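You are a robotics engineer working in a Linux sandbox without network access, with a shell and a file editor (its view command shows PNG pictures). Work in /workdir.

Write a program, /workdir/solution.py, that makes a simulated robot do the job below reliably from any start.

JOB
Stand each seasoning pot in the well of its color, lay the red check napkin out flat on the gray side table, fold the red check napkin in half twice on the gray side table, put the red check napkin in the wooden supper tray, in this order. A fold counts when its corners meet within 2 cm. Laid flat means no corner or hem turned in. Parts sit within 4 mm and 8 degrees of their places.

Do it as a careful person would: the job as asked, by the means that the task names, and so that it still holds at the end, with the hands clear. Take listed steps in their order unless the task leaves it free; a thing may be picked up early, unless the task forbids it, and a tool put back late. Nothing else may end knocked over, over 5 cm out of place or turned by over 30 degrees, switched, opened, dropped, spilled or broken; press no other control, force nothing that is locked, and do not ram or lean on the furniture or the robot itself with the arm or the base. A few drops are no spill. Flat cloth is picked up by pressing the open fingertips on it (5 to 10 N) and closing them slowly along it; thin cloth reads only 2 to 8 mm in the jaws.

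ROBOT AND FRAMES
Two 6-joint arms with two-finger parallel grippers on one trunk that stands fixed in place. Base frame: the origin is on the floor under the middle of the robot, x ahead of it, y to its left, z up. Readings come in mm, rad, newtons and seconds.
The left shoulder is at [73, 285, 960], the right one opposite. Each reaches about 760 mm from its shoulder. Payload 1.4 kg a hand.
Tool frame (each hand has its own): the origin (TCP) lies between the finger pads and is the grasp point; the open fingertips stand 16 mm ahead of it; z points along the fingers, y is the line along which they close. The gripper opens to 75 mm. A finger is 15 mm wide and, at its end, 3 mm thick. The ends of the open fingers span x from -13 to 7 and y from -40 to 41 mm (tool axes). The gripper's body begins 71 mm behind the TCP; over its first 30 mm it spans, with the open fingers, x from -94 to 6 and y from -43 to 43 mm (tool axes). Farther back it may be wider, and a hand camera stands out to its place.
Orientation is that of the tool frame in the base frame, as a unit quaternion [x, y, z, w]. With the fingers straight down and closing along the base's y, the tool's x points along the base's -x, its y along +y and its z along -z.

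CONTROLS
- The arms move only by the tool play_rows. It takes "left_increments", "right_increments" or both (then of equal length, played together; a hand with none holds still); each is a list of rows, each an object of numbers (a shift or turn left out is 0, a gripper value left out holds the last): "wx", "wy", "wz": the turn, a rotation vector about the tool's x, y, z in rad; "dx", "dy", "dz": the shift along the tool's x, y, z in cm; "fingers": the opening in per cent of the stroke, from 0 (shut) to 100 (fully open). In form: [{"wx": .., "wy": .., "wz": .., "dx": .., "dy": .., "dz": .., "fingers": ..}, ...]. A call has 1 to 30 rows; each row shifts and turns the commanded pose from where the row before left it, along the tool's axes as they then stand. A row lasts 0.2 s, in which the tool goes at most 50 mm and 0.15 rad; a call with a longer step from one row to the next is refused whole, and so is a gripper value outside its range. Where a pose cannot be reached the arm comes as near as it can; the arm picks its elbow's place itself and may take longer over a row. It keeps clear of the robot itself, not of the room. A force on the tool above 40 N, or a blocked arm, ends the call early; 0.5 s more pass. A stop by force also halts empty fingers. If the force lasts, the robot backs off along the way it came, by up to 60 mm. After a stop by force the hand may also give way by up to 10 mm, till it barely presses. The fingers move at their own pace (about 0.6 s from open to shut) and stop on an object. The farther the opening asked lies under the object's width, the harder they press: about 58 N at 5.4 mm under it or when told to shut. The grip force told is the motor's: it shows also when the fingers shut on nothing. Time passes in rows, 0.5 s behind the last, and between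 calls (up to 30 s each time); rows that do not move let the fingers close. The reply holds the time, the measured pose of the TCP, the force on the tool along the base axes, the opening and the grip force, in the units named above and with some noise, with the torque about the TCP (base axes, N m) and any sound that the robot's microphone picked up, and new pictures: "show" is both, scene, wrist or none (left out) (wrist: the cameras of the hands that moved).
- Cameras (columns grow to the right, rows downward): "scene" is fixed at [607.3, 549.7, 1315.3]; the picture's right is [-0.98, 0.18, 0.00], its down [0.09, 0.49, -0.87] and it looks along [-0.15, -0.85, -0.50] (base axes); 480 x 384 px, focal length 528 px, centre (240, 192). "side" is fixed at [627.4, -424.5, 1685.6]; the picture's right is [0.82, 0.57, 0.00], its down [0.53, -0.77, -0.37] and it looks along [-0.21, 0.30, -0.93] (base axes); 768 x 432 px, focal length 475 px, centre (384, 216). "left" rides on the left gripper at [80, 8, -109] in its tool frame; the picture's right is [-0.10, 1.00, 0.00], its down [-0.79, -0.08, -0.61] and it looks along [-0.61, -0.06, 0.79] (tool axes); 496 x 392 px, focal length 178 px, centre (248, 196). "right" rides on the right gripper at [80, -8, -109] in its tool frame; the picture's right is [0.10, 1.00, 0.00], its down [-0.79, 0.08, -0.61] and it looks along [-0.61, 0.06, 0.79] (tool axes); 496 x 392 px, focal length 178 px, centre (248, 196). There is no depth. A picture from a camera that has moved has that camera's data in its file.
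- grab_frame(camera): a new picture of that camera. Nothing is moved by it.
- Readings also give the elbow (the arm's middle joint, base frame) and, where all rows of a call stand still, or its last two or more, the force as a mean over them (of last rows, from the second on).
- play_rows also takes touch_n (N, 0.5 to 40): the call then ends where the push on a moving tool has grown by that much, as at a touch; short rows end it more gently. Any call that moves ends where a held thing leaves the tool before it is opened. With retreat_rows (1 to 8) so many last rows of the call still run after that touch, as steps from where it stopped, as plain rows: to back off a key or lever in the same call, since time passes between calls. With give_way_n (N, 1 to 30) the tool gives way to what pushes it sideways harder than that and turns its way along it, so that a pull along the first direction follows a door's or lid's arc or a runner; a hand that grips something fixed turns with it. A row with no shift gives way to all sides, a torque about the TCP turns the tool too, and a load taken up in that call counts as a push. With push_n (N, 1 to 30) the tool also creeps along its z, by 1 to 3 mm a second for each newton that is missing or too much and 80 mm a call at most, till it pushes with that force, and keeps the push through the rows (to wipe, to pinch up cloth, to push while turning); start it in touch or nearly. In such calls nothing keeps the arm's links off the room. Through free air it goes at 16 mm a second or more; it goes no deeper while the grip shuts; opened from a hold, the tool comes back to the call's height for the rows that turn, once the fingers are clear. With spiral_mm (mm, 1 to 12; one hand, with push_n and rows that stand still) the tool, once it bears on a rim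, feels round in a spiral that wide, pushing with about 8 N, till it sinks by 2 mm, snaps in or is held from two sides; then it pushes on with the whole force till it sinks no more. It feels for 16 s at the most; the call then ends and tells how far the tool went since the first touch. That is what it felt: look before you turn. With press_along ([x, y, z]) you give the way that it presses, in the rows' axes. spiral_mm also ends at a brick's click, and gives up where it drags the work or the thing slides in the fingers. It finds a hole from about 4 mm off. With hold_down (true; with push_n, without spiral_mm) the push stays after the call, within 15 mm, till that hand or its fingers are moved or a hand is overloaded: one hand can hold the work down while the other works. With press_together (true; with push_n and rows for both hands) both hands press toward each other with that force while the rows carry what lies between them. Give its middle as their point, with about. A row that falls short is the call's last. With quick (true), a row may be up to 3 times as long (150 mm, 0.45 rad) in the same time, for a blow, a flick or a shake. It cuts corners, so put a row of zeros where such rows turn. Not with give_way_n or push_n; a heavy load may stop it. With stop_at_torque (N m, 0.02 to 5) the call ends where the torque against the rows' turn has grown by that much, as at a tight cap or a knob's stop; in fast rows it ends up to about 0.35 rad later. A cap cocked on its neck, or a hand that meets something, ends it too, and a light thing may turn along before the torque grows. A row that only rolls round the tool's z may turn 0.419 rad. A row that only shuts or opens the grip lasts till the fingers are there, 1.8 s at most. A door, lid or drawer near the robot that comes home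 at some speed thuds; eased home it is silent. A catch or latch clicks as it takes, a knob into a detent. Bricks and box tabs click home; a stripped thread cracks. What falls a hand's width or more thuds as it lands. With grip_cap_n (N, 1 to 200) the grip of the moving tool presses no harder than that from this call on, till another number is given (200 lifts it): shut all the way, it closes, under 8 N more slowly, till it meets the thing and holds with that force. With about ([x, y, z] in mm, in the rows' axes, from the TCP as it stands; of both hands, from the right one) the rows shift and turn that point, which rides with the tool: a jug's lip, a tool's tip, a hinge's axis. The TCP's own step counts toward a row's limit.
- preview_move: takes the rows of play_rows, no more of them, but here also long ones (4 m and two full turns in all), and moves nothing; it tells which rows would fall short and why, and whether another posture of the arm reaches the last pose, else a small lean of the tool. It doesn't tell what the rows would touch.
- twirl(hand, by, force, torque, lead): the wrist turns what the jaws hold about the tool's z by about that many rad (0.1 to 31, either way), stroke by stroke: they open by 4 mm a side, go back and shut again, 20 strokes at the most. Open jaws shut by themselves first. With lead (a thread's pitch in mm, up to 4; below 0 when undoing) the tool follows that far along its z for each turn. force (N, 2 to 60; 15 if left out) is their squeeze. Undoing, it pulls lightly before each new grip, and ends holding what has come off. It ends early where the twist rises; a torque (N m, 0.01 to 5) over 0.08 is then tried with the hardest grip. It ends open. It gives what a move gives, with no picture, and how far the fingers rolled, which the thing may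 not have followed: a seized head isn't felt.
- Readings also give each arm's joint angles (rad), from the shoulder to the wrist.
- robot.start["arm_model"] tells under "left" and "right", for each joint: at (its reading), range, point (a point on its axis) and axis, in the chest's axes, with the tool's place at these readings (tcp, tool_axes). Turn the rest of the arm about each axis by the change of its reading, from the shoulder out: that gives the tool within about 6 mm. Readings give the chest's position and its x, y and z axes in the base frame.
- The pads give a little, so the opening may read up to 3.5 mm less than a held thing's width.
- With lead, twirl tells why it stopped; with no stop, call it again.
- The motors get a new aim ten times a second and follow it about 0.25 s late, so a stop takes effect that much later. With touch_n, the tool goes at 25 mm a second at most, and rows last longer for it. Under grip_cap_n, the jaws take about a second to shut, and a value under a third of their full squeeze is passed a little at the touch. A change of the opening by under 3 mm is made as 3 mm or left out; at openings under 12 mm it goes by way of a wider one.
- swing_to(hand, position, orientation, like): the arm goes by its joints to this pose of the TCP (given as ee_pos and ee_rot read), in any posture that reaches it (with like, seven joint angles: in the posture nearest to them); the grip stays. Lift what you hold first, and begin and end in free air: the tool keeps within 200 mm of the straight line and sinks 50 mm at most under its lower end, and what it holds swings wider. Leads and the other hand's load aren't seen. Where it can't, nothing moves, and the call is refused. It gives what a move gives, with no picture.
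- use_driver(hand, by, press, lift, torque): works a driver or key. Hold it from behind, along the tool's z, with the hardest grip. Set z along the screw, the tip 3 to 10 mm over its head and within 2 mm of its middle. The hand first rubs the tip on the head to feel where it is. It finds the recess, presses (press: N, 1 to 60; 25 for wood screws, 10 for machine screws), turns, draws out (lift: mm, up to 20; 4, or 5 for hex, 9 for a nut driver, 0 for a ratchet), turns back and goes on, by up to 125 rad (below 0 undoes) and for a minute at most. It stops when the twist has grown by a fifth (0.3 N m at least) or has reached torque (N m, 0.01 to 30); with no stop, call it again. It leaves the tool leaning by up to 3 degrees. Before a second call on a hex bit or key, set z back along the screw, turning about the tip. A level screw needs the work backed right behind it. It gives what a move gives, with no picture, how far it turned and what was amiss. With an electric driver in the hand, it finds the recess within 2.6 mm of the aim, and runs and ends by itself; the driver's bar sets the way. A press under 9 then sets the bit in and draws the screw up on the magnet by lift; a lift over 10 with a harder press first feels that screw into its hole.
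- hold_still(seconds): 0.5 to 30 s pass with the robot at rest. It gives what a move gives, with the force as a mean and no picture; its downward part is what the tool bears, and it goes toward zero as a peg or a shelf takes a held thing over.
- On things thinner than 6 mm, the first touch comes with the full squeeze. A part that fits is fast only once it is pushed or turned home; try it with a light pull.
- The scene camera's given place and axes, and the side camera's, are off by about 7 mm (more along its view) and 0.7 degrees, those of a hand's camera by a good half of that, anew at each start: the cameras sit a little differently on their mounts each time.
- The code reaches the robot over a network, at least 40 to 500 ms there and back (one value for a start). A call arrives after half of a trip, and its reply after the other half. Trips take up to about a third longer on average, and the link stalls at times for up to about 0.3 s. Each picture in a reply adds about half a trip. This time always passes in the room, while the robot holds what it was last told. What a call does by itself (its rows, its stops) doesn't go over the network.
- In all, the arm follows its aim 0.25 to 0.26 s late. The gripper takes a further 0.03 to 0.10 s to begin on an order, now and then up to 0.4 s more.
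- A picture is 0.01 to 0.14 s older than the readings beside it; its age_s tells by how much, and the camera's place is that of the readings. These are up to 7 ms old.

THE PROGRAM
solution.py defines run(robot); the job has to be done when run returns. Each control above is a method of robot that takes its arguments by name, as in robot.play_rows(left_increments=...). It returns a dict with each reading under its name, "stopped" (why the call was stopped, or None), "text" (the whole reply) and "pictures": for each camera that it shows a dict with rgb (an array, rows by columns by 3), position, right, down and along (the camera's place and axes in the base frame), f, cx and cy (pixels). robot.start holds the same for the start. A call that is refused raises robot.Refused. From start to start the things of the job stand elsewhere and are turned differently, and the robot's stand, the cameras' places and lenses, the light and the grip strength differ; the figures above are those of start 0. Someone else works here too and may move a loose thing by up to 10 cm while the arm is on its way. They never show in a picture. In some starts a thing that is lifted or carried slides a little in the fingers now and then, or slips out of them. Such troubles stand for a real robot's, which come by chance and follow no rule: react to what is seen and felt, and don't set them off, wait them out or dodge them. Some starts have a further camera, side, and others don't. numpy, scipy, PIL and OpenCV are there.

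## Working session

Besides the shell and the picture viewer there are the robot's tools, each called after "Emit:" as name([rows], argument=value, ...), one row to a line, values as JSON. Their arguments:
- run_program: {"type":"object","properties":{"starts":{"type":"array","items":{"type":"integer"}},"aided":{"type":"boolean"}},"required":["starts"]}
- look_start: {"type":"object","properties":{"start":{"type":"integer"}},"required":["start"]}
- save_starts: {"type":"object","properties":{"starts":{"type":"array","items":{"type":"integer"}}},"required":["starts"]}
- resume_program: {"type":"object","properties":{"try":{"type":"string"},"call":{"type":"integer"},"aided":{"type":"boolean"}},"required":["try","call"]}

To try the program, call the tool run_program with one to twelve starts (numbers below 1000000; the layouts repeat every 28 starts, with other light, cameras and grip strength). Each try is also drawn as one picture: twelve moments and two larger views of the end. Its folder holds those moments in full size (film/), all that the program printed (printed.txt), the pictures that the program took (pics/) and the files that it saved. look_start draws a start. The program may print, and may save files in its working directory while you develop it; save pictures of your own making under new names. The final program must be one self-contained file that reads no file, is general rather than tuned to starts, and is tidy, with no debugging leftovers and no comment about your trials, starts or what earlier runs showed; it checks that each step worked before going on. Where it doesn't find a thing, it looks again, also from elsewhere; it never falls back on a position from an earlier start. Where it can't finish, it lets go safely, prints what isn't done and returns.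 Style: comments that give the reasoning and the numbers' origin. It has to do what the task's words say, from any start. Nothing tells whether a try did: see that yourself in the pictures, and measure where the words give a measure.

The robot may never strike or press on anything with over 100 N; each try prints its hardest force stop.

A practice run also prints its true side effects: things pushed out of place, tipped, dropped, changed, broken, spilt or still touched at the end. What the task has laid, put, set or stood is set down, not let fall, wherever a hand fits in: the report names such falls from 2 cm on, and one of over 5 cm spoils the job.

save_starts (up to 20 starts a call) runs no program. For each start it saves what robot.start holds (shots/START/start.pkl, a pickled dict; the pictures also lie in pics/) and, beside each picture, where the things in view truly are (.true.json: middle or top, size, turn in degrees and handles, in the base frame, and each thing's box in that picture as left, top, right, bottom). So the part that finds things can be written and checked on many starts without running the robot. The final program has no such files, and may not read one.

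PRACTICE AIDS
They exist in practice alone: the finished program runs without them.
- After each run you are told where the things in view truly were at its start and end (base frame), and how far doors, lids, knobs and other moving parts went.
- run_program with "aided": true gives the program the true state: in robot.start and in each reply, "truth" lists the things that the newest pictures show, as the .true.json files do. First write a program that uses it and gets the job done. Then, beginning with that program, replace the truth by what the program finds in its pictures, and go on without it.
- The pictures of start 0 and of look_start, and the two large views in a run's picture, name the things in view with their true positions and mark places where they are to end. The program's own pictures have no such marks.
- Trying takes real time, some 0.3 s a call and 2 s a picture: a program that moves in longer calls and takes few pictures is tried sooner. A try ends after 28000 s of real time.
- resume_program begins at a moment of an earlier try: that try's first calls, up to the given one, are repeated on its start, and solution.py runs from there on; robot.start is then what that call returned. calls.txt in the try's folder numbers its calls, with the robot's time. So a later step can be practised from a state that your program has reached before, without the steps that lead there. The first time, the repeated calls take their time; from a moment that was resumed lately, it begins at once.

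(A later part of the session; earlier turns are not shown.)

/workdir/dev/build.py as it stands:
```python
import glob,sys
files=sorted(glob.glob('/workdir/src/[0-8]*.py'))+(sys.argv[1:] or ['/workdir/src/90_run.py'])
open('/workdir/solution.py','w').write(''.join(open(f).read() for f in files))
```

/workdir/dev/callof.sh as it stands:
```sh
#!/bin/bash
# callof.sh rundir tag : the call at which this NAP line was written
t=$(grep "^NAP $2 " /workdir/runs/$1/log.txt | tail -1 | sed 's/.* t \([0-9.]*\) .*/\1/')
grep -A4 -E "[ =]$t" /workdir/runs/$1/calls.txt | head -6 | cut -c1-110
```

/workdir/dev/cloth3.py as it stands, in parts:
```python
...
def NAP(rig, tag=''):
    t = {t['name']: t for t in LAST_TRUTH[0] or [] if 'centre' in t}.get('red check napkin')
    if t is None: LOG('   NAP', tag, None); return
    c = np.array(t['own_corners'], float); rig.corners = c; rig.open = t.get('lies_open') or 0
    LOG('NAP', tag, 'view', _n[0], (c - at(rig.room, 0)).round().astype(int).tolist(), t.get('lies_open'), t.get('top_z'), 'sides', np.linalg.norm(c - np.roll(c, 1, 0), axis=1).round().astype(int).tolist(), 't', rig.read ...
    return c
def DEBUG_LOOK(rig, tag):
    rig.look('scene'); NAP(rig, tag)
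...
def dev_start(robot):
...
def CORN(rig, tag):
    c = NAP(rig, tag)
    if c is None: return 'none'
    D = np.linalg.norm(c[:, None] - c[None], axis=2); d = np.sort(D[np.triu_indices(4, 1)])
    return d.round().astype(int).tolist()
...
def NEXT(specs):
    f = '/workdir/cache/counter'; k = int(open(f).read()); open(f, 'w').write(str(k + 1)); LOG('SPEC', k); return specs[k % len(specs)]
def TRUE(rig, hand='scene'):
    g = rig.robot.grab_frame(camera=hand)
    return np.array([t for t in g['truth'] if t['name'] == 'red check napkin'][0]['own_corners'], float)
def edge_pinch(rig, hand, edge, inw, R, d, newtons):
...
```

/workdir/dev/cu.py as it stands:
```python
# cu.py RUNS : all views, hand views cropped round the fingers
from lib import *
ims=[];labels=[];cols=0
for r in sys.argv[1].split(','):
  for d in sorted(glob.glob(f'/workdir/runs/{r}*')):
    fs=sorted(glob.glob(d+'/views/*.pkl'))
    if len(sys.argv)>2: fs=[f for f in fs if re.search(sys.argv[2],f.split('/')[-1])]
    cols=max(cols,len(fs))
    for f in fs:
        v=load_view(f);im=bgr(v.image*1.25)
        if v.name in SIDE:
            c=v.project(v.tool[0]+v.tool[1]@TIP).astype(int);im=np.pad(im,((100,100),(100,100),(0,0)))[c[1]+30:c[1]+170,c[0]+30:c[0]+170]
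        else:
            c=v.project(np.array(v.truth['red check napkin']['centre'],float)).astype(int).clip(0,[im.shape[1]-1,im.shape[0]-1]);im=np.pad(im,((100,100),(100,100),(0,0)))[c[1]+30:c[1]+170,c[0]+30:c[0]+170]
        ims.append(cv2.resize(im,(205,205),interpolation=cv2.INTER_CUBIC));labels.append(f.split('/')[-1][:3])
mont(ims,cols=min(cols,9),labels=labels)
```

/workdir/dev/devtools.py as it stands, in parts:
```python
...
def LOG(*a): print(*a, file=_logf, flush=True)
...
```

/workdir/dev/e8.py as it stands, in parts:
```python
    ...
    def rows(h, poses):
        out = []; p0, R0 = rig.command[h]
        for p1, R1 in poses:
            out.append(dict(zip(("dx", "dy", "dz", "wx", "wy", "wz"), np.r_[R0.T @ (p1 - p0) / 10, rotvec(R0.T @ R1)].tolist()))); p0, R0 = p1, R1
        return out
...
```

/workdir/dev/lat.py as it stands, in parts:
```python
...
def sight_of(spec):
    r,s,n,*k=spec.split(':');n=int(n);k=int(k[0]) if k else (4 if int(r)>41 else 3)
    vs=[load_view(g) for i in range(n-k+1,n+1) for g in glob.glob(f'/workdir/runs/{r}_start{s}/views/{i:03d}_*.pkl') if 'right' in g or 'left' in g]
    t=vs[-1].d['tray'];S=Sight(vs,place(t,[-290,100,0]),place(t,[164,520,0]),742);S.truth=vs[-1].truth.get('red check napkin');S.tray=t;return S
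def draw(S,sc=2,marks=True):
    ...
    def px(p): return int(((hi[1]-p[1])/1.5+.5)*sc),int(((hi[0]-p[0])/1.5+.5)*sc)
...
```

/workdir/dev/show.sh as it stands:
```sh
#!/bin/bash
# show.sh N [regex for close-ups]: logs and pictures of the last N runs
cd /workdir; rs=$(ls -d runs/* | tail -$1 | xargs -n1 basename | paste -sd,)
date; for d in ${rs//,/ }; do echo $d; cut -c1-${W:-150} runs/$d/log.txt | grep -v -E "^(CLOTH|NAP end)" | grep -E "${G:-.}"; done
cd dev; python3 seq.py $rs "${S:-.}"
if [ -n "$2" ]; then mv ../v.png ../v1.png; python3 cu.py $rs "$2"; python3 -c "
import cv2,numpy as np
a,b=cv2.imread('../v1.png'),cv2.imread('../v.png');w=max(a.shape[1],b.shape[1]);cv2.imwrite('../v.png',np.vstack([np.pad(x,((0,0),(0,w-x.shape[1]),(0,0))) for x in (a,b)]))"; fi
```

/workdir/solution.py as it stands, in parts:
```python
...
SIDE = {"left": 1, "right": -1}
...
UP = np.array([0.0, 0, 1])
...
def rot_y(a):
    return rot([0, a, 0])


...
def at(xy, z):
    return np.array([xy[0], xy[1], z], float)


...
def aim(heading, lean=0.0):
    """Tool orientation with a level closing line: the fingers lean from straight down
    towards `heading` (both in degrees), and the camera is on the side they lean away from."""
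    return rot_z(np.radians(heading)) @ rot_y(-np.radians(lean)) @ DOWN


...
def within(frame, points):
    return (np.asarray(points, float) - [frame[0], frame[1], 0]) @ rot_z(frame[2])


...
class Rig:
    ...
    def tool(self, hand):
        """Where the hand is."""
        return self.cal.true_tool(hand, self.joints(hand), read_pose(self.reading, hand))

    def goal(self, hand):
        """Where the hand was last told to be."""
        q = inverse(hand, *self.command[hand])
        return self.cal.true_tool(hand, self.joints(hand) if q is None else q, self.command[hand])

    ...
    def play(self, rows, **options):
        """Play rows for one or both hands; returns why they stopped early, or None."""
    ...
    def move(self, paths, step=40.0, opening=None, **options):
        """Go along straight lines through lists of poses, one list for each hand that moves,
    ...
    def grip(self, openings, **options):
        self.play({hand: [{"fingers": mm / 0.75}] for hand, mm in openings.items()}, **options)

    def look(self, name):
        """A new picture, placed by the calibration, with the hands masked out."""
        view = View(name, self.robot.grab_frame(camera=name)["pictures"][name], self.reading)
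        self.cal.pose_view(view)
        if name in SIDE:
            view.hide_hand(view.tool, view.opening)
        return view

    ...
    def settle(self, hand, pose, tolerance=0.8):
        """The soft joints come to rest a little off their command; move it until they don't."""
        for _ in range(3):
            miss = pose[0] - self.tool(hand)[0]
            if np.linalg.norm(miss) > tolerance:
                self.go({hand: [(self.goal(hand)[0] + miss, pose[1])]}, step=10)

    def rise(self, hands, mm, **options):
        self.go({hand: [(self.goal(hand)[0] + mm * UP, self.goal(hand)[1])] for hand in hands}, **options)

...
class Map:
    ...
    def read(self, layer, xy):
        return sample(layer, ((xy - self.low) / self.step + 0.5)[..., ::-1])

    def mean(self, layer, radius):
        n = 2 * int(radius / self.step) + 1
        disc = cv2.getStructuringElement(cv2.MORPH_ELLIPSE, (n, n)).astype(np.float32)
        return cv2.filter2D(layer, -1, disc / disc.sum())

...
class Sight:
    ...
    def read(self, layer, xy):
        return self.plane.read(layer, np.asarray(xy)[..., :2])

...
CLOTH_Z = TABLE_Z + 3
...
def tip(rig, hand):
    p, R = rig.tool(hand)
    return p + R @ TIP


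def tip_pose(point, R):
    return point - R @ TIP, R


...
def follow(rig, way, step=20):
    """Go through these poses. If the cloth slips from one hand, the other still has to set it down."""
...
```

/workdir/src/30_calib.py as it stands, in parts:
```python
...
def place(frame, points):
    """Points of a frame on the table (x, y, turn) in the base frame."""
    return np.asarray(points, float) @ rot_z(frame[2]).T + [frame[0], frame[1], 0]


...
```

```bash
cd /workdir; W=130 G="costs|lay|pressed|pinched|NAP|TROUBLE|STOP|PREVIEW|end" dev/show.sh 2
```

```text
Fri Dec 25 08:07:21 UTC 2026
077_start106
NAP begin view 4 [[-224, 464, 741], [-231, 176, 745], [55, 159, 745], [71, 446, 743]] 0.96 748.0 sides [296, 288, 287, 287] t 540.
   costs [32, 33, 40, 47]
   lay 32 turn 93 lead -90 [-85. 256.]
   pressed left [-77.7 425. ] (-93, 12) [-0.6  0.3 -3.7] tilts [0.2] [0.06, 0.2, -0.02]
   pinched [-0.2 -0.1 -0.5] w 2.0 t 574.1
   pressed right [-89.3 191. ] (-92, 12) [-0.1  1.  -0.4] tilts [-0.3 -0.3  0.2] [0.05, -0.11, 0.03]
   pinched [-0.7  1.   3. ] w 2.0 t 594.3
   PREVIEW right hand would fall short: row 9 (row 9: the arm would meet the other arm; short by 16.0 mm and 0.035 rad; another po
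   PREVIEW right hand would fall short: row 9 (row 9: the arm would meet the other arm; short by 22.0 mm and 0.052 rad; another po
NAP hang view 7 [[-227, 442, 776], [48, 446, 768], [58, 452, 777], [-221, 468, 776]] 0.1 925.0 sides [27, 275, 15, 279] t 604.5 re
   end [15, 40]
NAP fold1 view 11 [[-238, 377, 741], [48, 388, 742], [56, 382, 749], [-221, 392, 743]] 0.5 755.0 sides [23, 286, 12, 277] t 635.1 
   costs [39, 43]
   lay 39 turn 2 lead 180 [-200.   315.4]
   pressed left [-83.9 362.3] (-92, 21) [ 0.  -0.3 -4.2] tilts [-0.] [0.09, 0.03, -0.02]
   pinched [ 0.8 -0.9 -2.7] w 2.2 t 667.8
   pressed right [-85.6 265.7] (88, 37) [ 1.2  3.3 -0.5] tilts [-0.3 -0.3  0. ] [0.0, -0.21, -0.03]
   pinched [1.3 3.3 1. ] w 3.2 t 690.8
NAP hang view 14 [[-13, 353, 750], [-4, 378, 786], [7, 385, 788], [-22, 375, 784]] 0.08 927.0 sides [41, 45, 13, 31] t 696.5 real 
   end [40, -30]
NAP fold2 view 18 [[-54, 350, 741], [-87, 370, 742], [-80, 369, 747], [-103, 380, 741]] 0.25 786.0 sides [57, 39, 9, 26] t 733.9 r
078_start108
NAP begin view 4 [[75, 431, 741], [60, 149, 741], [-222, 156, 741], [-219, 446, 742]] 0.96 748.0 sides [294, 282, 282, 290] t 459.
   costs [44, 52, 53, 10000]
   lay 44 turn 91 lead -90 [-85. 256.]
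   pressed left [-72.4 415.4] (-91, 12) [ 0.4 -0.9 -5.2] tilts [-0.1] [0.05, 0.01, 0.0]
   pinched [ 0.4  0.1 -1.7] w 1.8 t 482.6
   pressed right [-78.5 175.6] (-91, 11) [-0.   0.4  0.4] tilts [-0.] [0.01, -0.11, -0.01]
   pinched [0.8 0.8 3.3] w 2.2 t 500.5
   PREVIEW left hand would fall short: row 8 (row 8: the arm would meet the other arm; short by 43.0 mm and 0.227 rad; another pos
NAP hang view 7 [[-231, 471, 779], [53, 451, 775], [58, 450, 774], [-228, 458, 782]] 0.12 925.0 sides [14, 285, 5, 286] t 510.0 re
   end [15, 40]
NAP fold1 view 11 [[-232, 387, 741], [51, 389, 744], [52, 382, 741], [-236, 357, 741]] 0.49 757.0 sides [30, 283, 8, 289] t 541.6 
   costs [39, 44]
   lay 39 turn -1 lead 180 [-200.   316.8]
   pressed left [-86.6 363.4] (-89, 20) [-1.  -0.6 -5.7] tilts [0.] [0.11, 0.15, -0.04]
   pinched [-0.5 -1.9 -2.5] w 2.5 t 568.7
   pressed right [-84.9 274.1] (92, 37) [1.8 4.2 1.2] tilts [-0.8 -0.4 -0.2] [-0.06, -0.16, -0.03]
   pinched [1.2 5.5 3.3] w 2.2 t 586.2
NAP hang view 14 [[-25, 416, 803], [25, 396, 811], [17, 391, 782], [-3, 396, 785]] 0.09 932.0 sides [35, 54, 30, 21] t 591.5 real 
   end [27, -19]
NAP fold2 view 18 [[-115, 393, 741], [-93, 385, 746], [-71, 370, 742], [-78, 368, 741]] 0.24 771.0 sides [45, 24, 27, 7] t 627.2 r
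```

View /workdir/v.png

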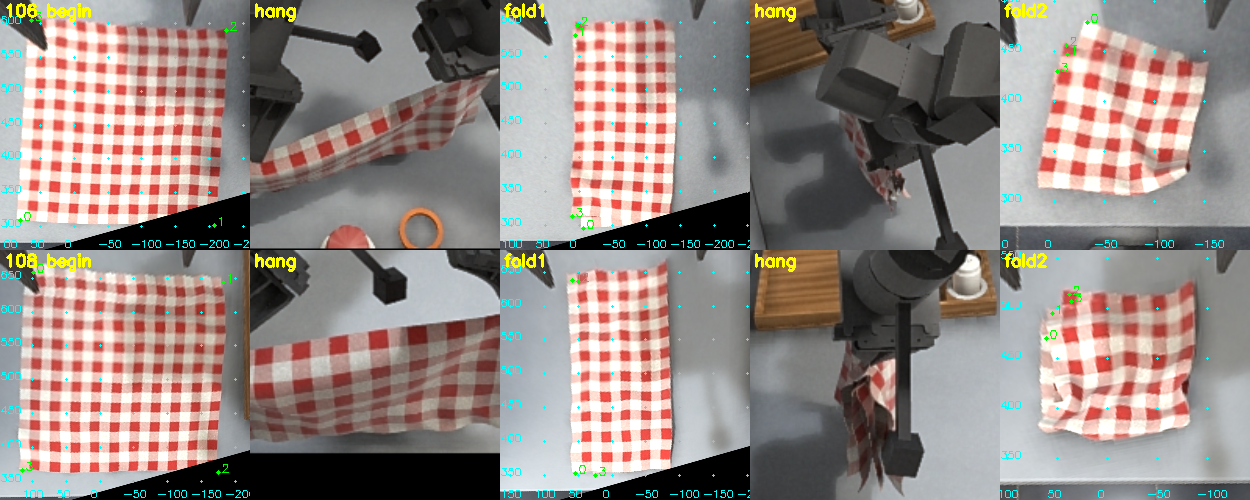

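```bash
cd /workdir; cat > dev/e36.py <<'E'
CAL_RUN = '076'
def RT(hand, lean, tilt):   # closing along x; tilt>0: fingers point to +x
    return rot_y(-np.radians(tilt)) @ aim(-90 * SIDE[hand], lean)
def run(robot):
    rig = dev_start(robot)
    bite, tilts, sweeps, zs = NEXT(eval(open('/workdir/cache/specs').read()))
    c = TRUE(rig) + [3, 0, 0]; near = c[np.argsort(c[:, 0])[:2]]; near = near[np.argsort(-near[:, 1])]
    X = np.array([1., 0, 0]); P = {}
    for hand, p in zip(SIDE, near):
        P[hand] = edge_pinch(rig, hand, at(p - [0, 14 * SIDE[hand], 0], CLOTH_Z), X, RT(hand, 14, 0), bite, 7)
    DEBUG_LOOK(rig, 'bitten')
    D = 220
    way = [{h: tip_pose(P[h] + D / 2 * (1 - np.cos(a)) * X + (12 + 0.8 * D / 2 * np.sin(a)) * UP, RT(h, 20, tilts[i] * a / np.pi)) for i, h in enumerate(SIDE)} for a in np.linspace(0, np.pi, 9)[1:]]
    follow(rig, way, step=15)
    for i, h in enumerate(SIDE): rig.settle(h, tip_pose(P[h] + D * X + zs[i] * UP, RT(h, 20, tilts[i])), 1)
    DEBUG_LOOK(rig, 'over'); LOG('   tips', [within(rig.room, tip(rig, h)) for h in SIDE])
    for h in SIDE: rig.look(h)
    rig.grip({h: 16 for h in SIDE}); DEBUG_LOOK(rig, 'open')
    for h in SIDE: rig.look(h)
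    for k in range(2):
        rig.move({h: [(rig.goal(h)[0] + sweeps[i] / 2 * X, rig.goal(h)[1])] for i, h in enumerate(SIDE)}, step=6); DEBUG_LOOK(rig, 'swept')
        LOG('   tips', [within(rig.room, tip(rig, h)) for h in SIDE])
        for h in SIDE: rig.look(h)
    rig.rise(SIDE, 50); DEBUG_LOOK(rig, 'up')
    for h in SIDE: rig.look(h)
E
echo "[(28,(0,30),(50,50),(5,7))]" > cache/specs; echo 0 > cache/counter; python3 dev/build.py dev/devtools.py dev/cloth3.py dev/e36.py; python3 -m py_compile solution.py
```

```text
(no output)
```

Emit:
resume_program(try="076_start106", call=309, aided=true)

```text
start 106: the program crashed; ended at 572 s after 35 calls; force stops 0; side effects: check napkin is still touched; picture: runs/079_start106/film.png
truly, at the start (base frame, mm): white seasoning pot middle [310.0, -396.0, 768.0], turned -88.0 degrees; black seasoning pot middle [435.0, -218.0, 768.0], turned 5.0 degrees; red seasoning pot middle [319.0, -493.0, 768.0], turned -64.0 degrees; green seasoning pot middle [348.0, -304.0, 768.0], turned -79.0 degrees; red check napkin middle [509.0, -88.0, 759.0], its own corners [[459.0, -92.0, 741.0], [493.0, -165.0, 741.0], [566.0, -139.0, 741.0], [538.0, 53.0, 741.0]], 24% lying open; gray side table top [485.0, 65.0, 740.0], turned -90.0 degrees; wooden supper tray top [557.0, -380.0, 745.0], turned -90.0 degrees; wooden supper tray middle [530.0, -380.0, 752.0], turned -90.0 degrees; piston ring middle [420.0, 170.0, 744.0], turned -90.0 degrees; roll of ground lamb middle [510.0, 167.0, 777.0], turned -90.0 degrees; small ceramic coaster middle [510.0, 167.0, 743.0], turned 0.0 degrees; hand wheel middle [347.0, 285.0, 747.0], turned -90.0 degrees; piston middle [425.0, 255.0, 757.0], turned -90.0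 degrees; stuffer barrel middle [510.0, 249.0, 782.0], turned -90.0 degrees; stuffing nozzle middle [350.0, 382.0, 750.0], turned 0.0 degrees
truly, at the end (base frame, mm): black seasoning pot middle [420.0, -352.0, 774.0], turned 5.0 degrees; red seasoning pot middle [418.0, -407.0, 774.0], turned -34.0 degrees; green seasoning pot middle [419.0, -460.0, 774.0], turned -63.0 degrees; red check napkin middle [524.0, -74.0, 744.0], its own corners [[543.0, 80.0, 751.0], [542.0, -207.0, 751.0], [580.0, -221.0, 745.0], [604.0, 63.0, 743.0]], 46% lying open; gray side table top [485.0, 65.0, 740.0], turned -90.0 degrees; wooden supper tray top [557.0, -380.0, 745.0], turned -90.0 degrees; roll of ground lamb middle [510.0, 167.0, 777.0], turned -90.0 degrees; small ceramic coaster middle [510.0, 167.0, 743.0], turned 0.0 degrees; piston ring middle [420.0, 170.0, 744.0], turned -90.0 degrees; stuffer barrel middle [510.0, 249.0, 782.0], turned -90.0 degrees; wooden supper tray middle [530.0, -380.0, 752.0], turned -90.0 degrees; piston middle [425.0, 255.0, 757.0], turned -90.0 degrees; hand wheel middle [347.0, 285.0, 747.0], turned -90.0 degrees; stuffer base middle [473.0, 385.0, 820.0], turned -90.0 degrees; leaflet middle [629.0, 385.0, 887.0], turned -90.0 degrees; stuffing nozzle middle [350.0, 382.0, 750.0], turned 0.0 degrees
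Traceback (most recent call last):
  File "solution.py", line 1984, in run
    rig.move({h: [(rig.goal(h)[0] + sweeps[i] / 2 * X, rig.goal(h)[1])] for i, h in enumerate(SIDE)}, step=6); DEBUG_LOOK(rig, 'swept')
    ~~~~~~~~^^^^^^^^^^^^^^^^^^^^^^^^^^^^^^^^^^^^^^^^^^^^^^^^^^^^^^^^^^^^^^^^^^^^^^^^^^^^^^^^^^^^^^^^^^^^^^^^^
  File "solution.py", line 634, in move
    raise Trouble(f"the {hand} hand has no way to {poses[-1][0].round()}")
<run_path>.Trouble: the left hand has no way to [581.  66. 767.]
```

```bash
cd /workdir; cut -c1-130 runs/079*/log.txt; cd dev; python3 cu.py 079 'left|right'
```

```text
CLOTH
SPEC 0
   pressed left [-216.7  449.2] (-90, 14) [ 0.5  0.6 -3.5] tilts [-0.1] [0.02, -0.15, 0.03]
   edge left 2.0 [23.7 -0.7  0. ]
   pressed right [-222.2  189.1] (90, 14) [-0.8 -0.6 -1.4] tilts [0.4 0.4 0.1] [0.01, -0.24, 0.04]
   edge right 2.2 [21.2 -0.9  0. ]
NAP bitten view 3 [[-196, 462, 747], [-203, 178, 747], [52, 160, 745], [66, 449, 743]] 0.91 760.0 sides [262, 284, 256, 289] t 551
NAP over view 4 [[21, 460, 749], [14, 181, 746], [48, 162, 747], [71, 446, 743]] 0.45 777.0 sides [52, 279, 39, 285] t 564.1 real 
   tips [array([ 21.2, 449.3, 749.8]), array([ 12.8, 189.8, 750.2])]
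NAP open view 7 [[10, 463, 751], [9, 176, 751], [47, 162, 745], [71, 446, 743]] 0.46 778.0 sides [64, 287, 41, 285] t 570.8 real 6
```

View /workdir/v.png

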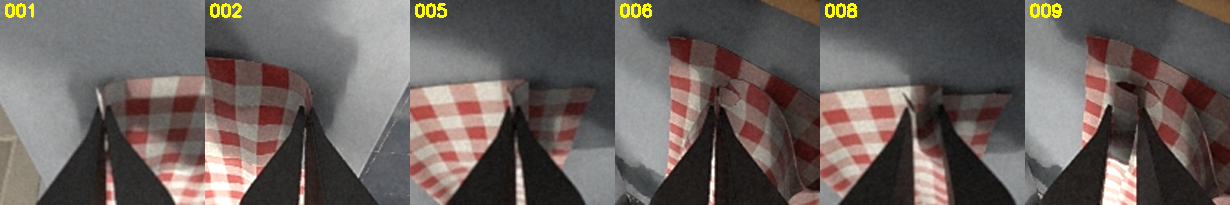

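```bash
cd /workdir; sed -i 's/D = 220/D = 190/; s/RT(h, 20,/RT(h, 8,/g' dev/e36.py; echo 0 > cache/counter; python3 dev/build.py dev/devtools.py dev/cloth3.py dev/e36.py; python3 -m py_compile solution.py
```

```text
(no output)
```

Emit:
resume_program(try="076_start106", call=309, aided=true)

```text
start 106: the program crashed; ended at 570 s after 35 calls; force stops 0; side effects: check napkin is still touched; picture: runs/080_start106/film.png
truly, at the start (base frame, mm): white seasoning pot middle [310.0, -396.0, 768.0], turned -88.0 degrees; black seasoning pot middle [435.0, -218.0, 768.0], turned 5.0 degrees; red seasoning pot middle [319.0, -493.0, 768.0], turned -64.0 degrees; green seasoning pot middle [348.0, -304.0, 768.0], turned -79.0 degrees; red check napkin middle [509.0, -88.0, 759.0], its own corners [[459.0, -92.0, 741.0], [493.0, -165.0, 741.0], [566.0, -139.0, 741.0], [538.0, 53.0, 741.0]], 24% lying open; gray side table top [485.0, 65.0, 740.0], turned -90.0 degrees; wooden supper tray top [557.0, -380.0, 745.0], turned -90.0 degrees; wooden supper tray middle [530.0, -380.0, 752.0], turned -90.0 degrees; piston ring middle [420.0, 170.0, 744.0], turned -90.0 degrees; roll of ground lamb middle [510.0, 167.0, 777.0], turned -90.0 degrees; small ceramic coaster middle [510.0, 167.0, 743.0], turned 0.0 degrees; hand wheel middle [347.0, 285.0, 747.0], turned -90.0 degrees; piston middle [425.0, 255.0, 757.0], turned -90.0 degrees; stuffer barrel middle [510.0, 249.0, 782.0], turned -90.0 degrees; stuffing nozzle middle [350.0, 382.0, 750.0], turned 0.0 degrees
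truly, at the end (base frame, mm): black seasoning pot middle [420.0, -352.0, 774.0], turned 5.0 degrees; red seasoning pot middle [418.0, -407.0, 774.0], turned -34.0 degrees; green seasoning pot middle [419.0, -460.0, 774.0], turned -63.0 degrees; red check napkin middle [508.0, -75.0, 742.0], its own corners [[525.0, 78.0, 746.0], [534.0, -207.0, 751.0], [600.0, -213.0, 745.0], [596.0, 67.0, 743.0]], 55% lying open; gray side table top [485.0, 65.0, 740.0], turned -90.0 degrees; wooden supper tray top [557.0, -380.0, 745.0], turned -90.0 degrees; roll of ground lamb middle [510.0, 167.0, 777.0], turned -90.0 degrees; small ceramic coaster middle [510.0, 167.0, 743.0], turned 0.0 degrees; piston ring middle [420.0, 170.0, 744.0], turned -90.0 degrees; stuffer barrel middle [510.0, 249.0, 782.0], turned -90.0 degrees; wooden supper tray middle [530.0, -380.0, 752.0], turned -90.0 degrees; piston middle [425.0, 255.0, 757.0], turned -90.0 degrees; hand wheel middle [347.0, 285.0, 747.0], turned -90.0 degrees; stuffer base middle [473.0, 385.0, 820.0], turned -90.0 degrees; leaflet middle [629.0, 385.0, 887.0], turned -90.0 degrees; stuffing nozzle middle [350.0, 382.0, 750.0], turned 0.0 degrees
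Traceback (most recent call last):
  File "solution.py", line 1984, in run
    rig.move({h: [(rig.goal(h)[0] + sweeps[i] / 2 * X, rig.goal(h)[1])] for i, h in enumerate(SIDE)}, step=6); DEBUG_LOOK(rig, 'swept')
    ~~~~~~~~^^^^^^^^^^^^^^^^^^^^^^^^^^^^^^^^^^^^^^^^^^^^^^^^^^^^^^^^^^^^^^^^^^^^^^^^^^^^^^^^^^^^^^^^^^^^^^^^^
  File "solution.py", line 634, in move
    raise Trouble(f"the {hand} hand has no way to {poses[-1][0].round()}")
<run_path>.Trouble: the left hand has no way to [562.  69. 763.]
```

```bash
cd /workdir; cut -c1-110 runs/080*/log.txt | tail -9; cd dev; python3 cu.py 080 'left' ; mv ../v.png ../v1.png; python3 cu.py 080 right; python3 -c "
import cv2,numpy as np
cv2.imwrite('../v.png',np.vstack([cv2.imread('../v1.png'),cv2.imread('../v.png')]))"
```

```text
   edge left 1.8 [22.2 -0.8  0. ]
   pressed right [-222.2  189.1] (90, 14) [-0.3 -0.3 -1.4] tilts [0.2] [-0.03, -0.37, 0.03]
   edge right 2.2 [20.3 -0.7  0. ]
NAP bitten view 3 [[-197, 460, 748], [-203, 175, 748], [53, 161, 745], [66, 449, 743]] 0.92 762.0 sides [263, 
NAP over view 4 [[-10, 458, 748], [-20, 176, 750], [43, 158, 745], [62, 450, 744]] 0.55 761.0 sides [73, 282, 
   tips [array([-10.5, 449.4, 747.4]), array([-19. , 189.9, 749.5])]
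NAP open view 7 [[-19, 462, 750], [-23, 174, 752], [43, 159, 745], [64, 449, 743]] 0.55 759.0 sides [84, 288, 
NAP swept view 10 [[-8, 461, 746], [1, 176, 751], [67, 170, 745], [63, 450, 743]] 0.55 756.0 sides [72, 285, 6
   tips [array([  2.6, 455.4, 748.7]), array([  5.7, 189.6, 750.1])]
```

View /workdir/v.png

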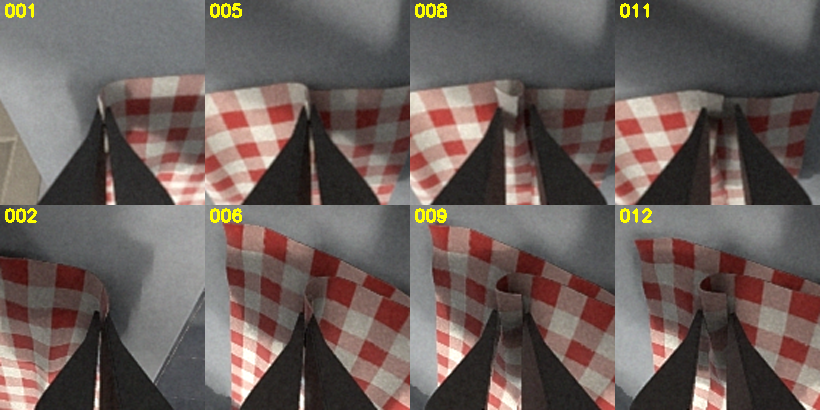

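```bash
cd /workdir; dev/callof.sh 077_start106 fold1 | head -2; cat > dev/e37.py <<'E'
CAL_RUN = '076'
def RT(hand, lean, tilt):   # closing along x; tilt>0: fingers point to +x
    return rot_y(-np.radians(tilt)) @ aim(-90 * SIDE[hand], lean)
def run(robot):
    rig = dev_start(robot)
    sp = NEXT(eval(open('/workdir/cache/specs').read())); LOG(sp)
    c = TRUE(rig) + [3, 0, 0]; order = np.argsort(c[:, 0]); near = c[order[:2]]
    X = np.array([1., 0, 0]); Y = np.array([0, 1., 0]); P = {}; L = 22
    E = {'left': at([near[:, 0].max(), near[:, 1].min() - 14], CLOTH_Z), 'right': at([near[:, 0].mean(), c[order[2:], 1].mean() - 130], CLOTH_Z)}
    for hand in SIDE:
        P[hand] = edge_pinch(rig, hand, E[hand], X, RT(hand, L, 0), sp['bite'], 8)
    DEBUG_LOOK(rig, 'bitten')
    follow(rig, [{h: tip_pose(P[h] + dx * X + z * UP, RT(h, L, 0)) for h in SIDE} for dx, z in ((0, 40), (-5, 90), (-10, 130))], step=15)
    DEBUG_LOOK(rig, 'up'); c = TRUE(rig) + [3, 0, 0]; far = c[order[2:]].mean(0)
    T = {h: at([far[0] - sp['short'], P[h][1]], CLOTH_Z) for h in SIDE}
    way = [{h: tip_pose(T[h] + dx * X + (z + sp['z']) * UP, RT(h, L, sp['tilt'] * s)) for h in SIDE} for dx, z, s in ((-80, 112, .3), (-45, 88, .6), (-15, 50, 1), (0, 0, 1))]
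    follow(rig, way, step=15)
    for h in SIDE: rig.settle(h, way[-1][h], 1.5)
    DEBUG_LOOK(rig, 'over'); LOG('   tips', [within(rig.room, tip(rig, h)) for h in SIDE])
    for h in SIDE: rig.look(h)
    for opening, dx, dz in sp['release']:
        n = 5; o0 = {h: rig.opening(h) for h in SIDE}; rows = {}
        for h in SIDE:
            d = (dx * X + dz * UP) @ rig.tool(h)[1] / 10 / n
            rows[h] = [dict(dx=d[0], dy=d[1], dz=d[2], fingers=o / .75) for o in np.linspace(max(o0[h], min(opening, 12)), opening, n)]
        rig.play(rows); DEBUG_LOOK(rig, 'step')
        for h in SIDE: rig.look(h)
    rig.rise(SIDE, 50); 
    for h in SIDE: rig.look(h)
    rig.look('scene'); print(sp, CORN(rig, 'done'))
E
cat > cache/specs <<'E'
[dict(bite=28,short=20,z=10,tilt=0,release=[(30,13,0),(60,15,0),(60,25,0)]),
 dict(bite=28,short=10,z=22,tilt=-35,release=[(20,0,0),(60,10,0)]),
 dict(bite=28,short=20,z=10,tilt=35,release=[(30,13,8),(60,15,8),(60,25,0)])]
E
cat > dev/two.sh <<'E'
#!/bin/bash
cd /workdir; rs=$(ls -d runs/* | tail -$1 | xargs -n1 basename); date
for d in $rs; do cut -c1-${W:-100} runs/$d/log.txt | grep -E "${G:-NAP|edge|TROUBLE|STOP|tips}" | sed 's/view [0-9]* //; s/\]\].*/]]/'; echo; done
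cd dev; python3 - $rs <<'P'
import subprocess,sys,cv2,numpy as np
ims=[]
for r in sys.argv[1:]:
    for h in ('left','right'):
        subprocess.run(['python3','cu.py',r,h]);ims.append(cv2.imread('../v.png'))
w=max(i.shape[1] for i in ims);cv2.imwrite('../v.png',cv2.resize(np.vstack([np.pad(x,((0,0),(0,w-x.shape[1]),(0,0))) for x in ims]),None,fx=.85,fy=.85,interpolation=cv2.INTER_AREA))
P
E
chmod +x dev/two.sh; echo 0 > cache/counter; python3 dev/build.py dev/devtools.py dev/cloth3.py dev/e37.py; python3 -m py_compile solution.py
```

```text
371 635.1 s play_rows
372 642.9 s play_rows
```

Emit:
resume_program(try="077_start106", call=371, aided=true)

```text
start 106: the program ran to its end; ended at 693 s after 61 calls; force stops 0; side effects: none; picture: runs/081_start106/film.png
truly, at the start (base frame, mm): white seasoning pot middle [310.0, -396.0, 768.0], turned -88.0 degrees; black seasoning pot middle [435.0, -218.0, 768.0], turned 5.0 degrees; red seasoning pot middle [319.0, -493.0, 768.0], turned -64.0 degrees; green seasoning pot middle [348.0, -304.0, 768.0], turned -79.0 degrees; red check napkin middle [509.0, -88.0, 759.0], its own corners [[459.0, -92.0, 741.0], [493.0, -165.0, 741.0], [566.0, -139.0, 741.0], [538.0, 53.0, 741.0]], 24% lying open; gray side table top [485.0, 65.0, 740.0], turned -90.0 degrees; wooden supper tray top [557.0, -380.0, 745.0], turned -90.0 degrees; wooden supper tray middle [530.0, -380.0, 752.0], turned -90.0 degrees; piston ring middle [420.0, 170.0, 744.0], turned -90.0 degrees; roll of ground lamb middle [510.0, 167.0, 777.0], turned -90.0 degrees; small ceramic coaster middle [510.0, 167.0, 743.0], turned 0.0 degrees; hand wheel middle [347.0, 285.0, 747.0], turned -90.0 degrees; piston middle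 [425.0, 255.0, 757.0], turned -90.0 degrees; stuffer barrel middle [510.0, 249.0, 782.0], turned -90.0 degrees; stuffing nozzle middle [350.0, 382.0, 750.0], turned 0.0 degrees
truly, at the end (base frame, mm): white seasoning pot middle [420.0, -299.0, 774.0], turned -43.0 degrees; black seasoning pot middle [420.0, -352.0, 774.0], turned 5.0 degrees; red seasoning pot middle [418.0, -407.0, 774.0], turned -34.0 degrees; green seasoning pot middle [419.0, -460.0, 774.0], turned -63.0 degrees; red check napkin middle [462.0, -33.0, 746.0], its own corners [[503.0, 10.0, 767.0], [512.0, 39.0, 741.0], [520.0, 33.0, 747.0], [534.0, -10.0, 776.0]], 23% lying open; gray side table top [485.0, 65.0, 740.0], turned -90.0 degrees; roll of ground lamb middle [510.0, 167.0, 777.0], turned -90.0 degrees; small ceramic coaster middle [510.0, 167.0, 743.0], turned 0.0 degrees; wooden supper tray middle [530.0, -380.0, 752.0], turned -90.0 degrees; piston ring middle [420.0, 170.0, 744.0], turned -90.0 degrees; stuffer barrel middle [510.0, 249.0, 782.0], turned -90.0 degrees; piston middle [425.0, 255.0, 757.0], turned -90.0 degrees; hand wheel middle [347.0, 285.0, 747.0], turned -90.0 degrees; stuffer base middle [473.0, 385.0, 820.0], turned -90.0 degrees; leaflet middle [629.0, 385.0, 887.0], turned -90.0 degrees
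{'bite': 28, 'short': 20, 'z': 10, 'tilt': 0, 'release': [(30, 13, 0), (60, 15, 0), (60, 25, 0)]} [12, 35, 38, 40, 54, 64]
```

```bash
cd /workdir; dev/two.sh 1
```

```text
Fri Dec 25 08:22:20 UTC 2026
   edge left 2.5 [24.8 -3.4  0. ]
   edge right 0.0 [ 19.9 -13.3   0. ]
NAP bitten [[-195, 400, 741], [54, 384, 742], [61, 377, 748], [-191, 383, 772]]
NAP up [[-210, 400, 858], [-6, 406, 742], [1, 398, 749], [-205, 383, 885]]
NAP over [[-29, 395, 751], [-20, 422, 741], [-12, 417, 745], [-24, 377, 777]]
   tips [array([-26.6, 371.1, 752.7]), array([-25.6, 241.2, 753.5])]
NAP step [[-23, 389, 760], [-21, 421, 741], [-13, 416, 746], [-5, 371, 777]]
NAP step [[-30, 393, 767], [-21, 422, 741], [-13, 416, 747], [1, 373, 776]]
NAP step [[-30, 393, 767], [-21, 422, 741], [-13, 416, 747], [1, 373, 776]]
NAP done [[-30, 393, 767], [-21, 422, 741], [-13, 416, 747], [1, 373, 776]]
```

View /workdir/v.png

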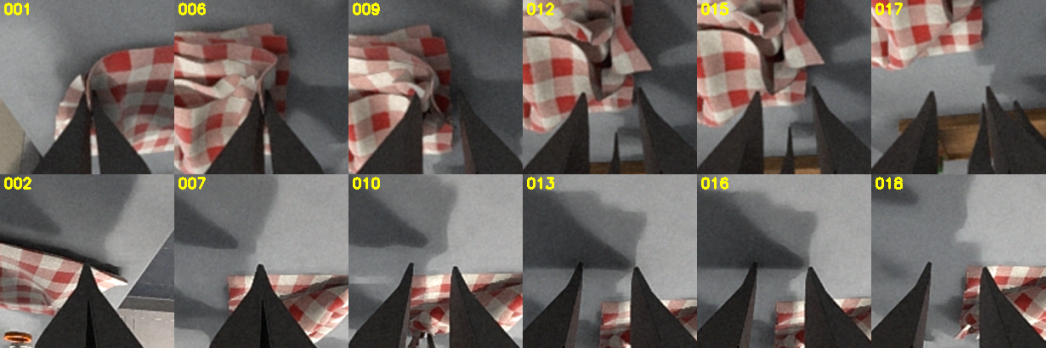

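```bash
cd /workdir; grep -E "pressed|edge" runs/081*/log.txt; grep -E "pressed|edge" runs/080*/log.txt; cd dev; python3 - <<'E'
from lat import *
S=sight_of('077:106:11');im=draw(S,3,False);x,y=S.px(place(S.tray,[-215,315,0]));cv2.imwrite('../v.png',im[y-170:y+110,x-230:x+230])
for yy in (245,255,270,300,340,370):
    xs=np.arange(-270,-180.);print(yy,xs[S.read(S.cloth,place(S.tray,np.c_[xs,0*xs+yy,0*xs]))>.5][:1])
E
```

```text
   pressed left [-213.2  362.2] (-90, 23) [ 2.  -0.2 -2.7] tilts [0.1] [0.11, -0.22, 0.05]
   edge left 2.5 [24.8 -3.4  0. ]
   pressed right [-221.1  254.2] (89, 22) [ -6.9 -11.1  42.5] tilts [0.3 0.3 0.3 0.3] [0.09, -0.06, 0.0]
   edge right 0.0 [ 19.9 -13.3   0. ]
   pressed left [-216.7  449.2] (-90, 14) [ 0.7  0.3 -3.5] tilts [0.] [-0.01, -0.18, 0.04]
   edge left 1.8 [22.2 -0.8  0. ]
   pressed right [-222.2  189.1] (90, 14) [-0.3 -0.3 -1.4] tilts [0.2] [-0.03, -0.37, 0.03]
   edge right 2.2 [20.3 -0.7  0. ]
245 [-186.]
255 [-216.]
270 [-231.]
300 [-231.]
340 [-230.]
370 [-218.]
```

View /workdir/v.png

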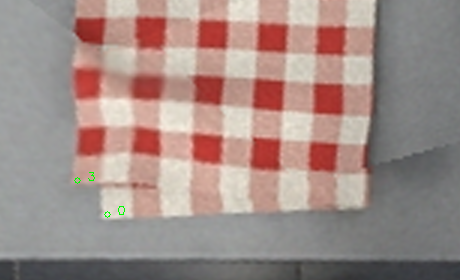

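```bash
cd /workdir; sed -i 's/L = 22/L = 33/; s/c\[order\[2:\], 1\].mean() - 130/c[order[2:], 1].mean() - 122/' dev/e37.py; echo 0 > cache/counter; python3 dev/build.py dev/devtools.py dev/cloth3.py dev/e37.py
```

```text
(no output)
```

Emit:
resume_program(try="077_start106", call=371, aided=true)

```text
start 106: the program ran to its end; ended at 692 s after 53 calls; force stops 0; side effects: none; picture: runs/082_start106/film.png
truly, at the start (base frame, mm): white seasoning pot middle [310.0, -396.0, 768.0], turned -88.0 degrees; black seasoning pot middle [435.0, -218.0, 768.0], turned 5.0 degrees; red seasoning pot middle [319.0, -493.0, 768.0], turned -64.0 degrees; green seasoning pot middle [348.0, -304.0, 768.0], turned -79.0 degrees; red check napkin middle [509.0, -88.0, 759.0], its own corners [[459.0, -92.0, 741.0], [493.0, -165.0, 741.0], [566.0, -139.0, 741.0], [538.0, 53.0, 741.0]], 24% lying open; gray side table top [485.0, 65.0, 740.0], turned -90.0 degrees; wooden supper tray top [557.0, -380.0, 745.0], turned -90.0 degrees; wooden supper tray middle [530.0, -380.0, 752.0], turned -90.0 degrees; piston ring middle [420.0, 170.0, 744.0], turned -90.0 degrees; roll of ground lamb middle [510.0, 167.0, 777.0], turned -90.0 degrees; small ceramic coaster middle [510.0, 167.0, 743.0], turned 0.0 degrees; hand wheel middle [347.0, 285.0, 747.0], turned -90.0 degrees; piston middle [425.0, 255.0, 757.0], turned -90.0 degrees; stuffer barrel middle [510.0, 249.0, 782.0], turned -90.0 degrees; stuffing nozzle middle [350.0, 382.0, 750.0], turned 0.0 degrees
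truly, at the end (base frame, mm): white seasoning pot middle [420.0, -299.0, 774.0], turned -43.0 degrees; black seasoning pot middle [420.0, -352.0, 774.0], turned 5.0 degrees; red seasoning pot middle [418.0, -407.0, 774.0], turned -34.0 degrees; green seasoning pot middle [419.0, -460.0, 774.0], turned -63.0 degrees; red check napkin middle [514.0, -78.0, 746.0], its own corners [[520.0, -11.0, 747.0], [514.0, 6.0, 741.0], [524.0, 4.0, 743.0], [525.0, -4.0, 781.0]], 22% lying open; gray side table top [485.0, 65.0, 740.0], turned -90.0 degrees; wooden supper tray top [557.0, -380.0, 745.0], turned -90.0 degrees; roll of ground lamb middle [510.0, 167.0, 777.0], turned -90.0 degrees; small ceramic coaster middle [510.0, 167.0, 743.0], turned 0.0 degrees; piston ring middle [420.0, 170.0, 744.0], turned -90.0 degrees; stuffer barrel middle [510.0, 249.0, 782.0], turned -90.0 degrees; wooden supper tray middle [530.0, -380.0, 752.0], turned -90.0 degrees; piston middle [425.0, 255.0, 757.0], turned -90.0 degrees; hand wheel middle [347.0, 285.0, 747.0], turned -90.0 degrees; leaflet middle [629.0, 385.0, 887.0], turned -90.0 degrees; stuffer base middle [473.0, 385.0, 820.0], turned -90.0 degrees
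{'bite': 28, 'short': 20, 'z': 10, 'tilt': 0, 'release': [(30, 13, 0), (60, 15, 0), (60, 25, 0)]} [10, 16, 19, 35, 39, 43]
```

```bash
cd /workdir; dev/two.sh 1
```

```text
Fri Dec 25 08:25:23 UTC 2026
   edge left 4.0 [24.9 -7.3  0. ]
   edge right 3.5 [22.7  6.   0. ]
NAP bitten [[-208, 383, 741], [51, 384, 741], [58, 378, 748], [-204, 388, 753]]
NAP up [[-217, 384, 847], [-23, 393, 742], [-16, 387, 749], [-220, 392, 870]]
NAP over [[-28, 381, 744], [-22, 394, 741], [-14, 387, 741], [-42, 391, 761]]
   tips [array([-32.7, 364.1, 751.5]), array([-40.2, 268.7, 753.1])]
NAP step [[-30, 382, 746], [-23, 396, 741], [-15, 392, 743], [-35, 391, 770]]
NAP step [[-28, 374, 746], [-24, 394, 741], [-15, 391, 743], [-31, 379, 769]]
NAP step [[-5, 373, 746], [-19, 389, 741], [-9, 387, 743], [-7, 378, 781]]
NAP done [[-13, 372, 747], [-19, 389, 741], [-9, 387, 743], [-8, 379, 781]]
```

View /workdir/v.png

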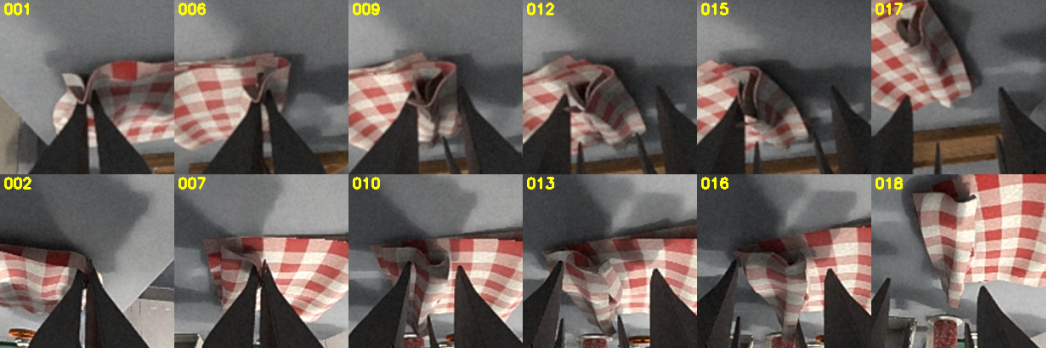

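```bash
cd /workdir/dev; python3 cu.py 082 scene
```

```text
(no output)
```

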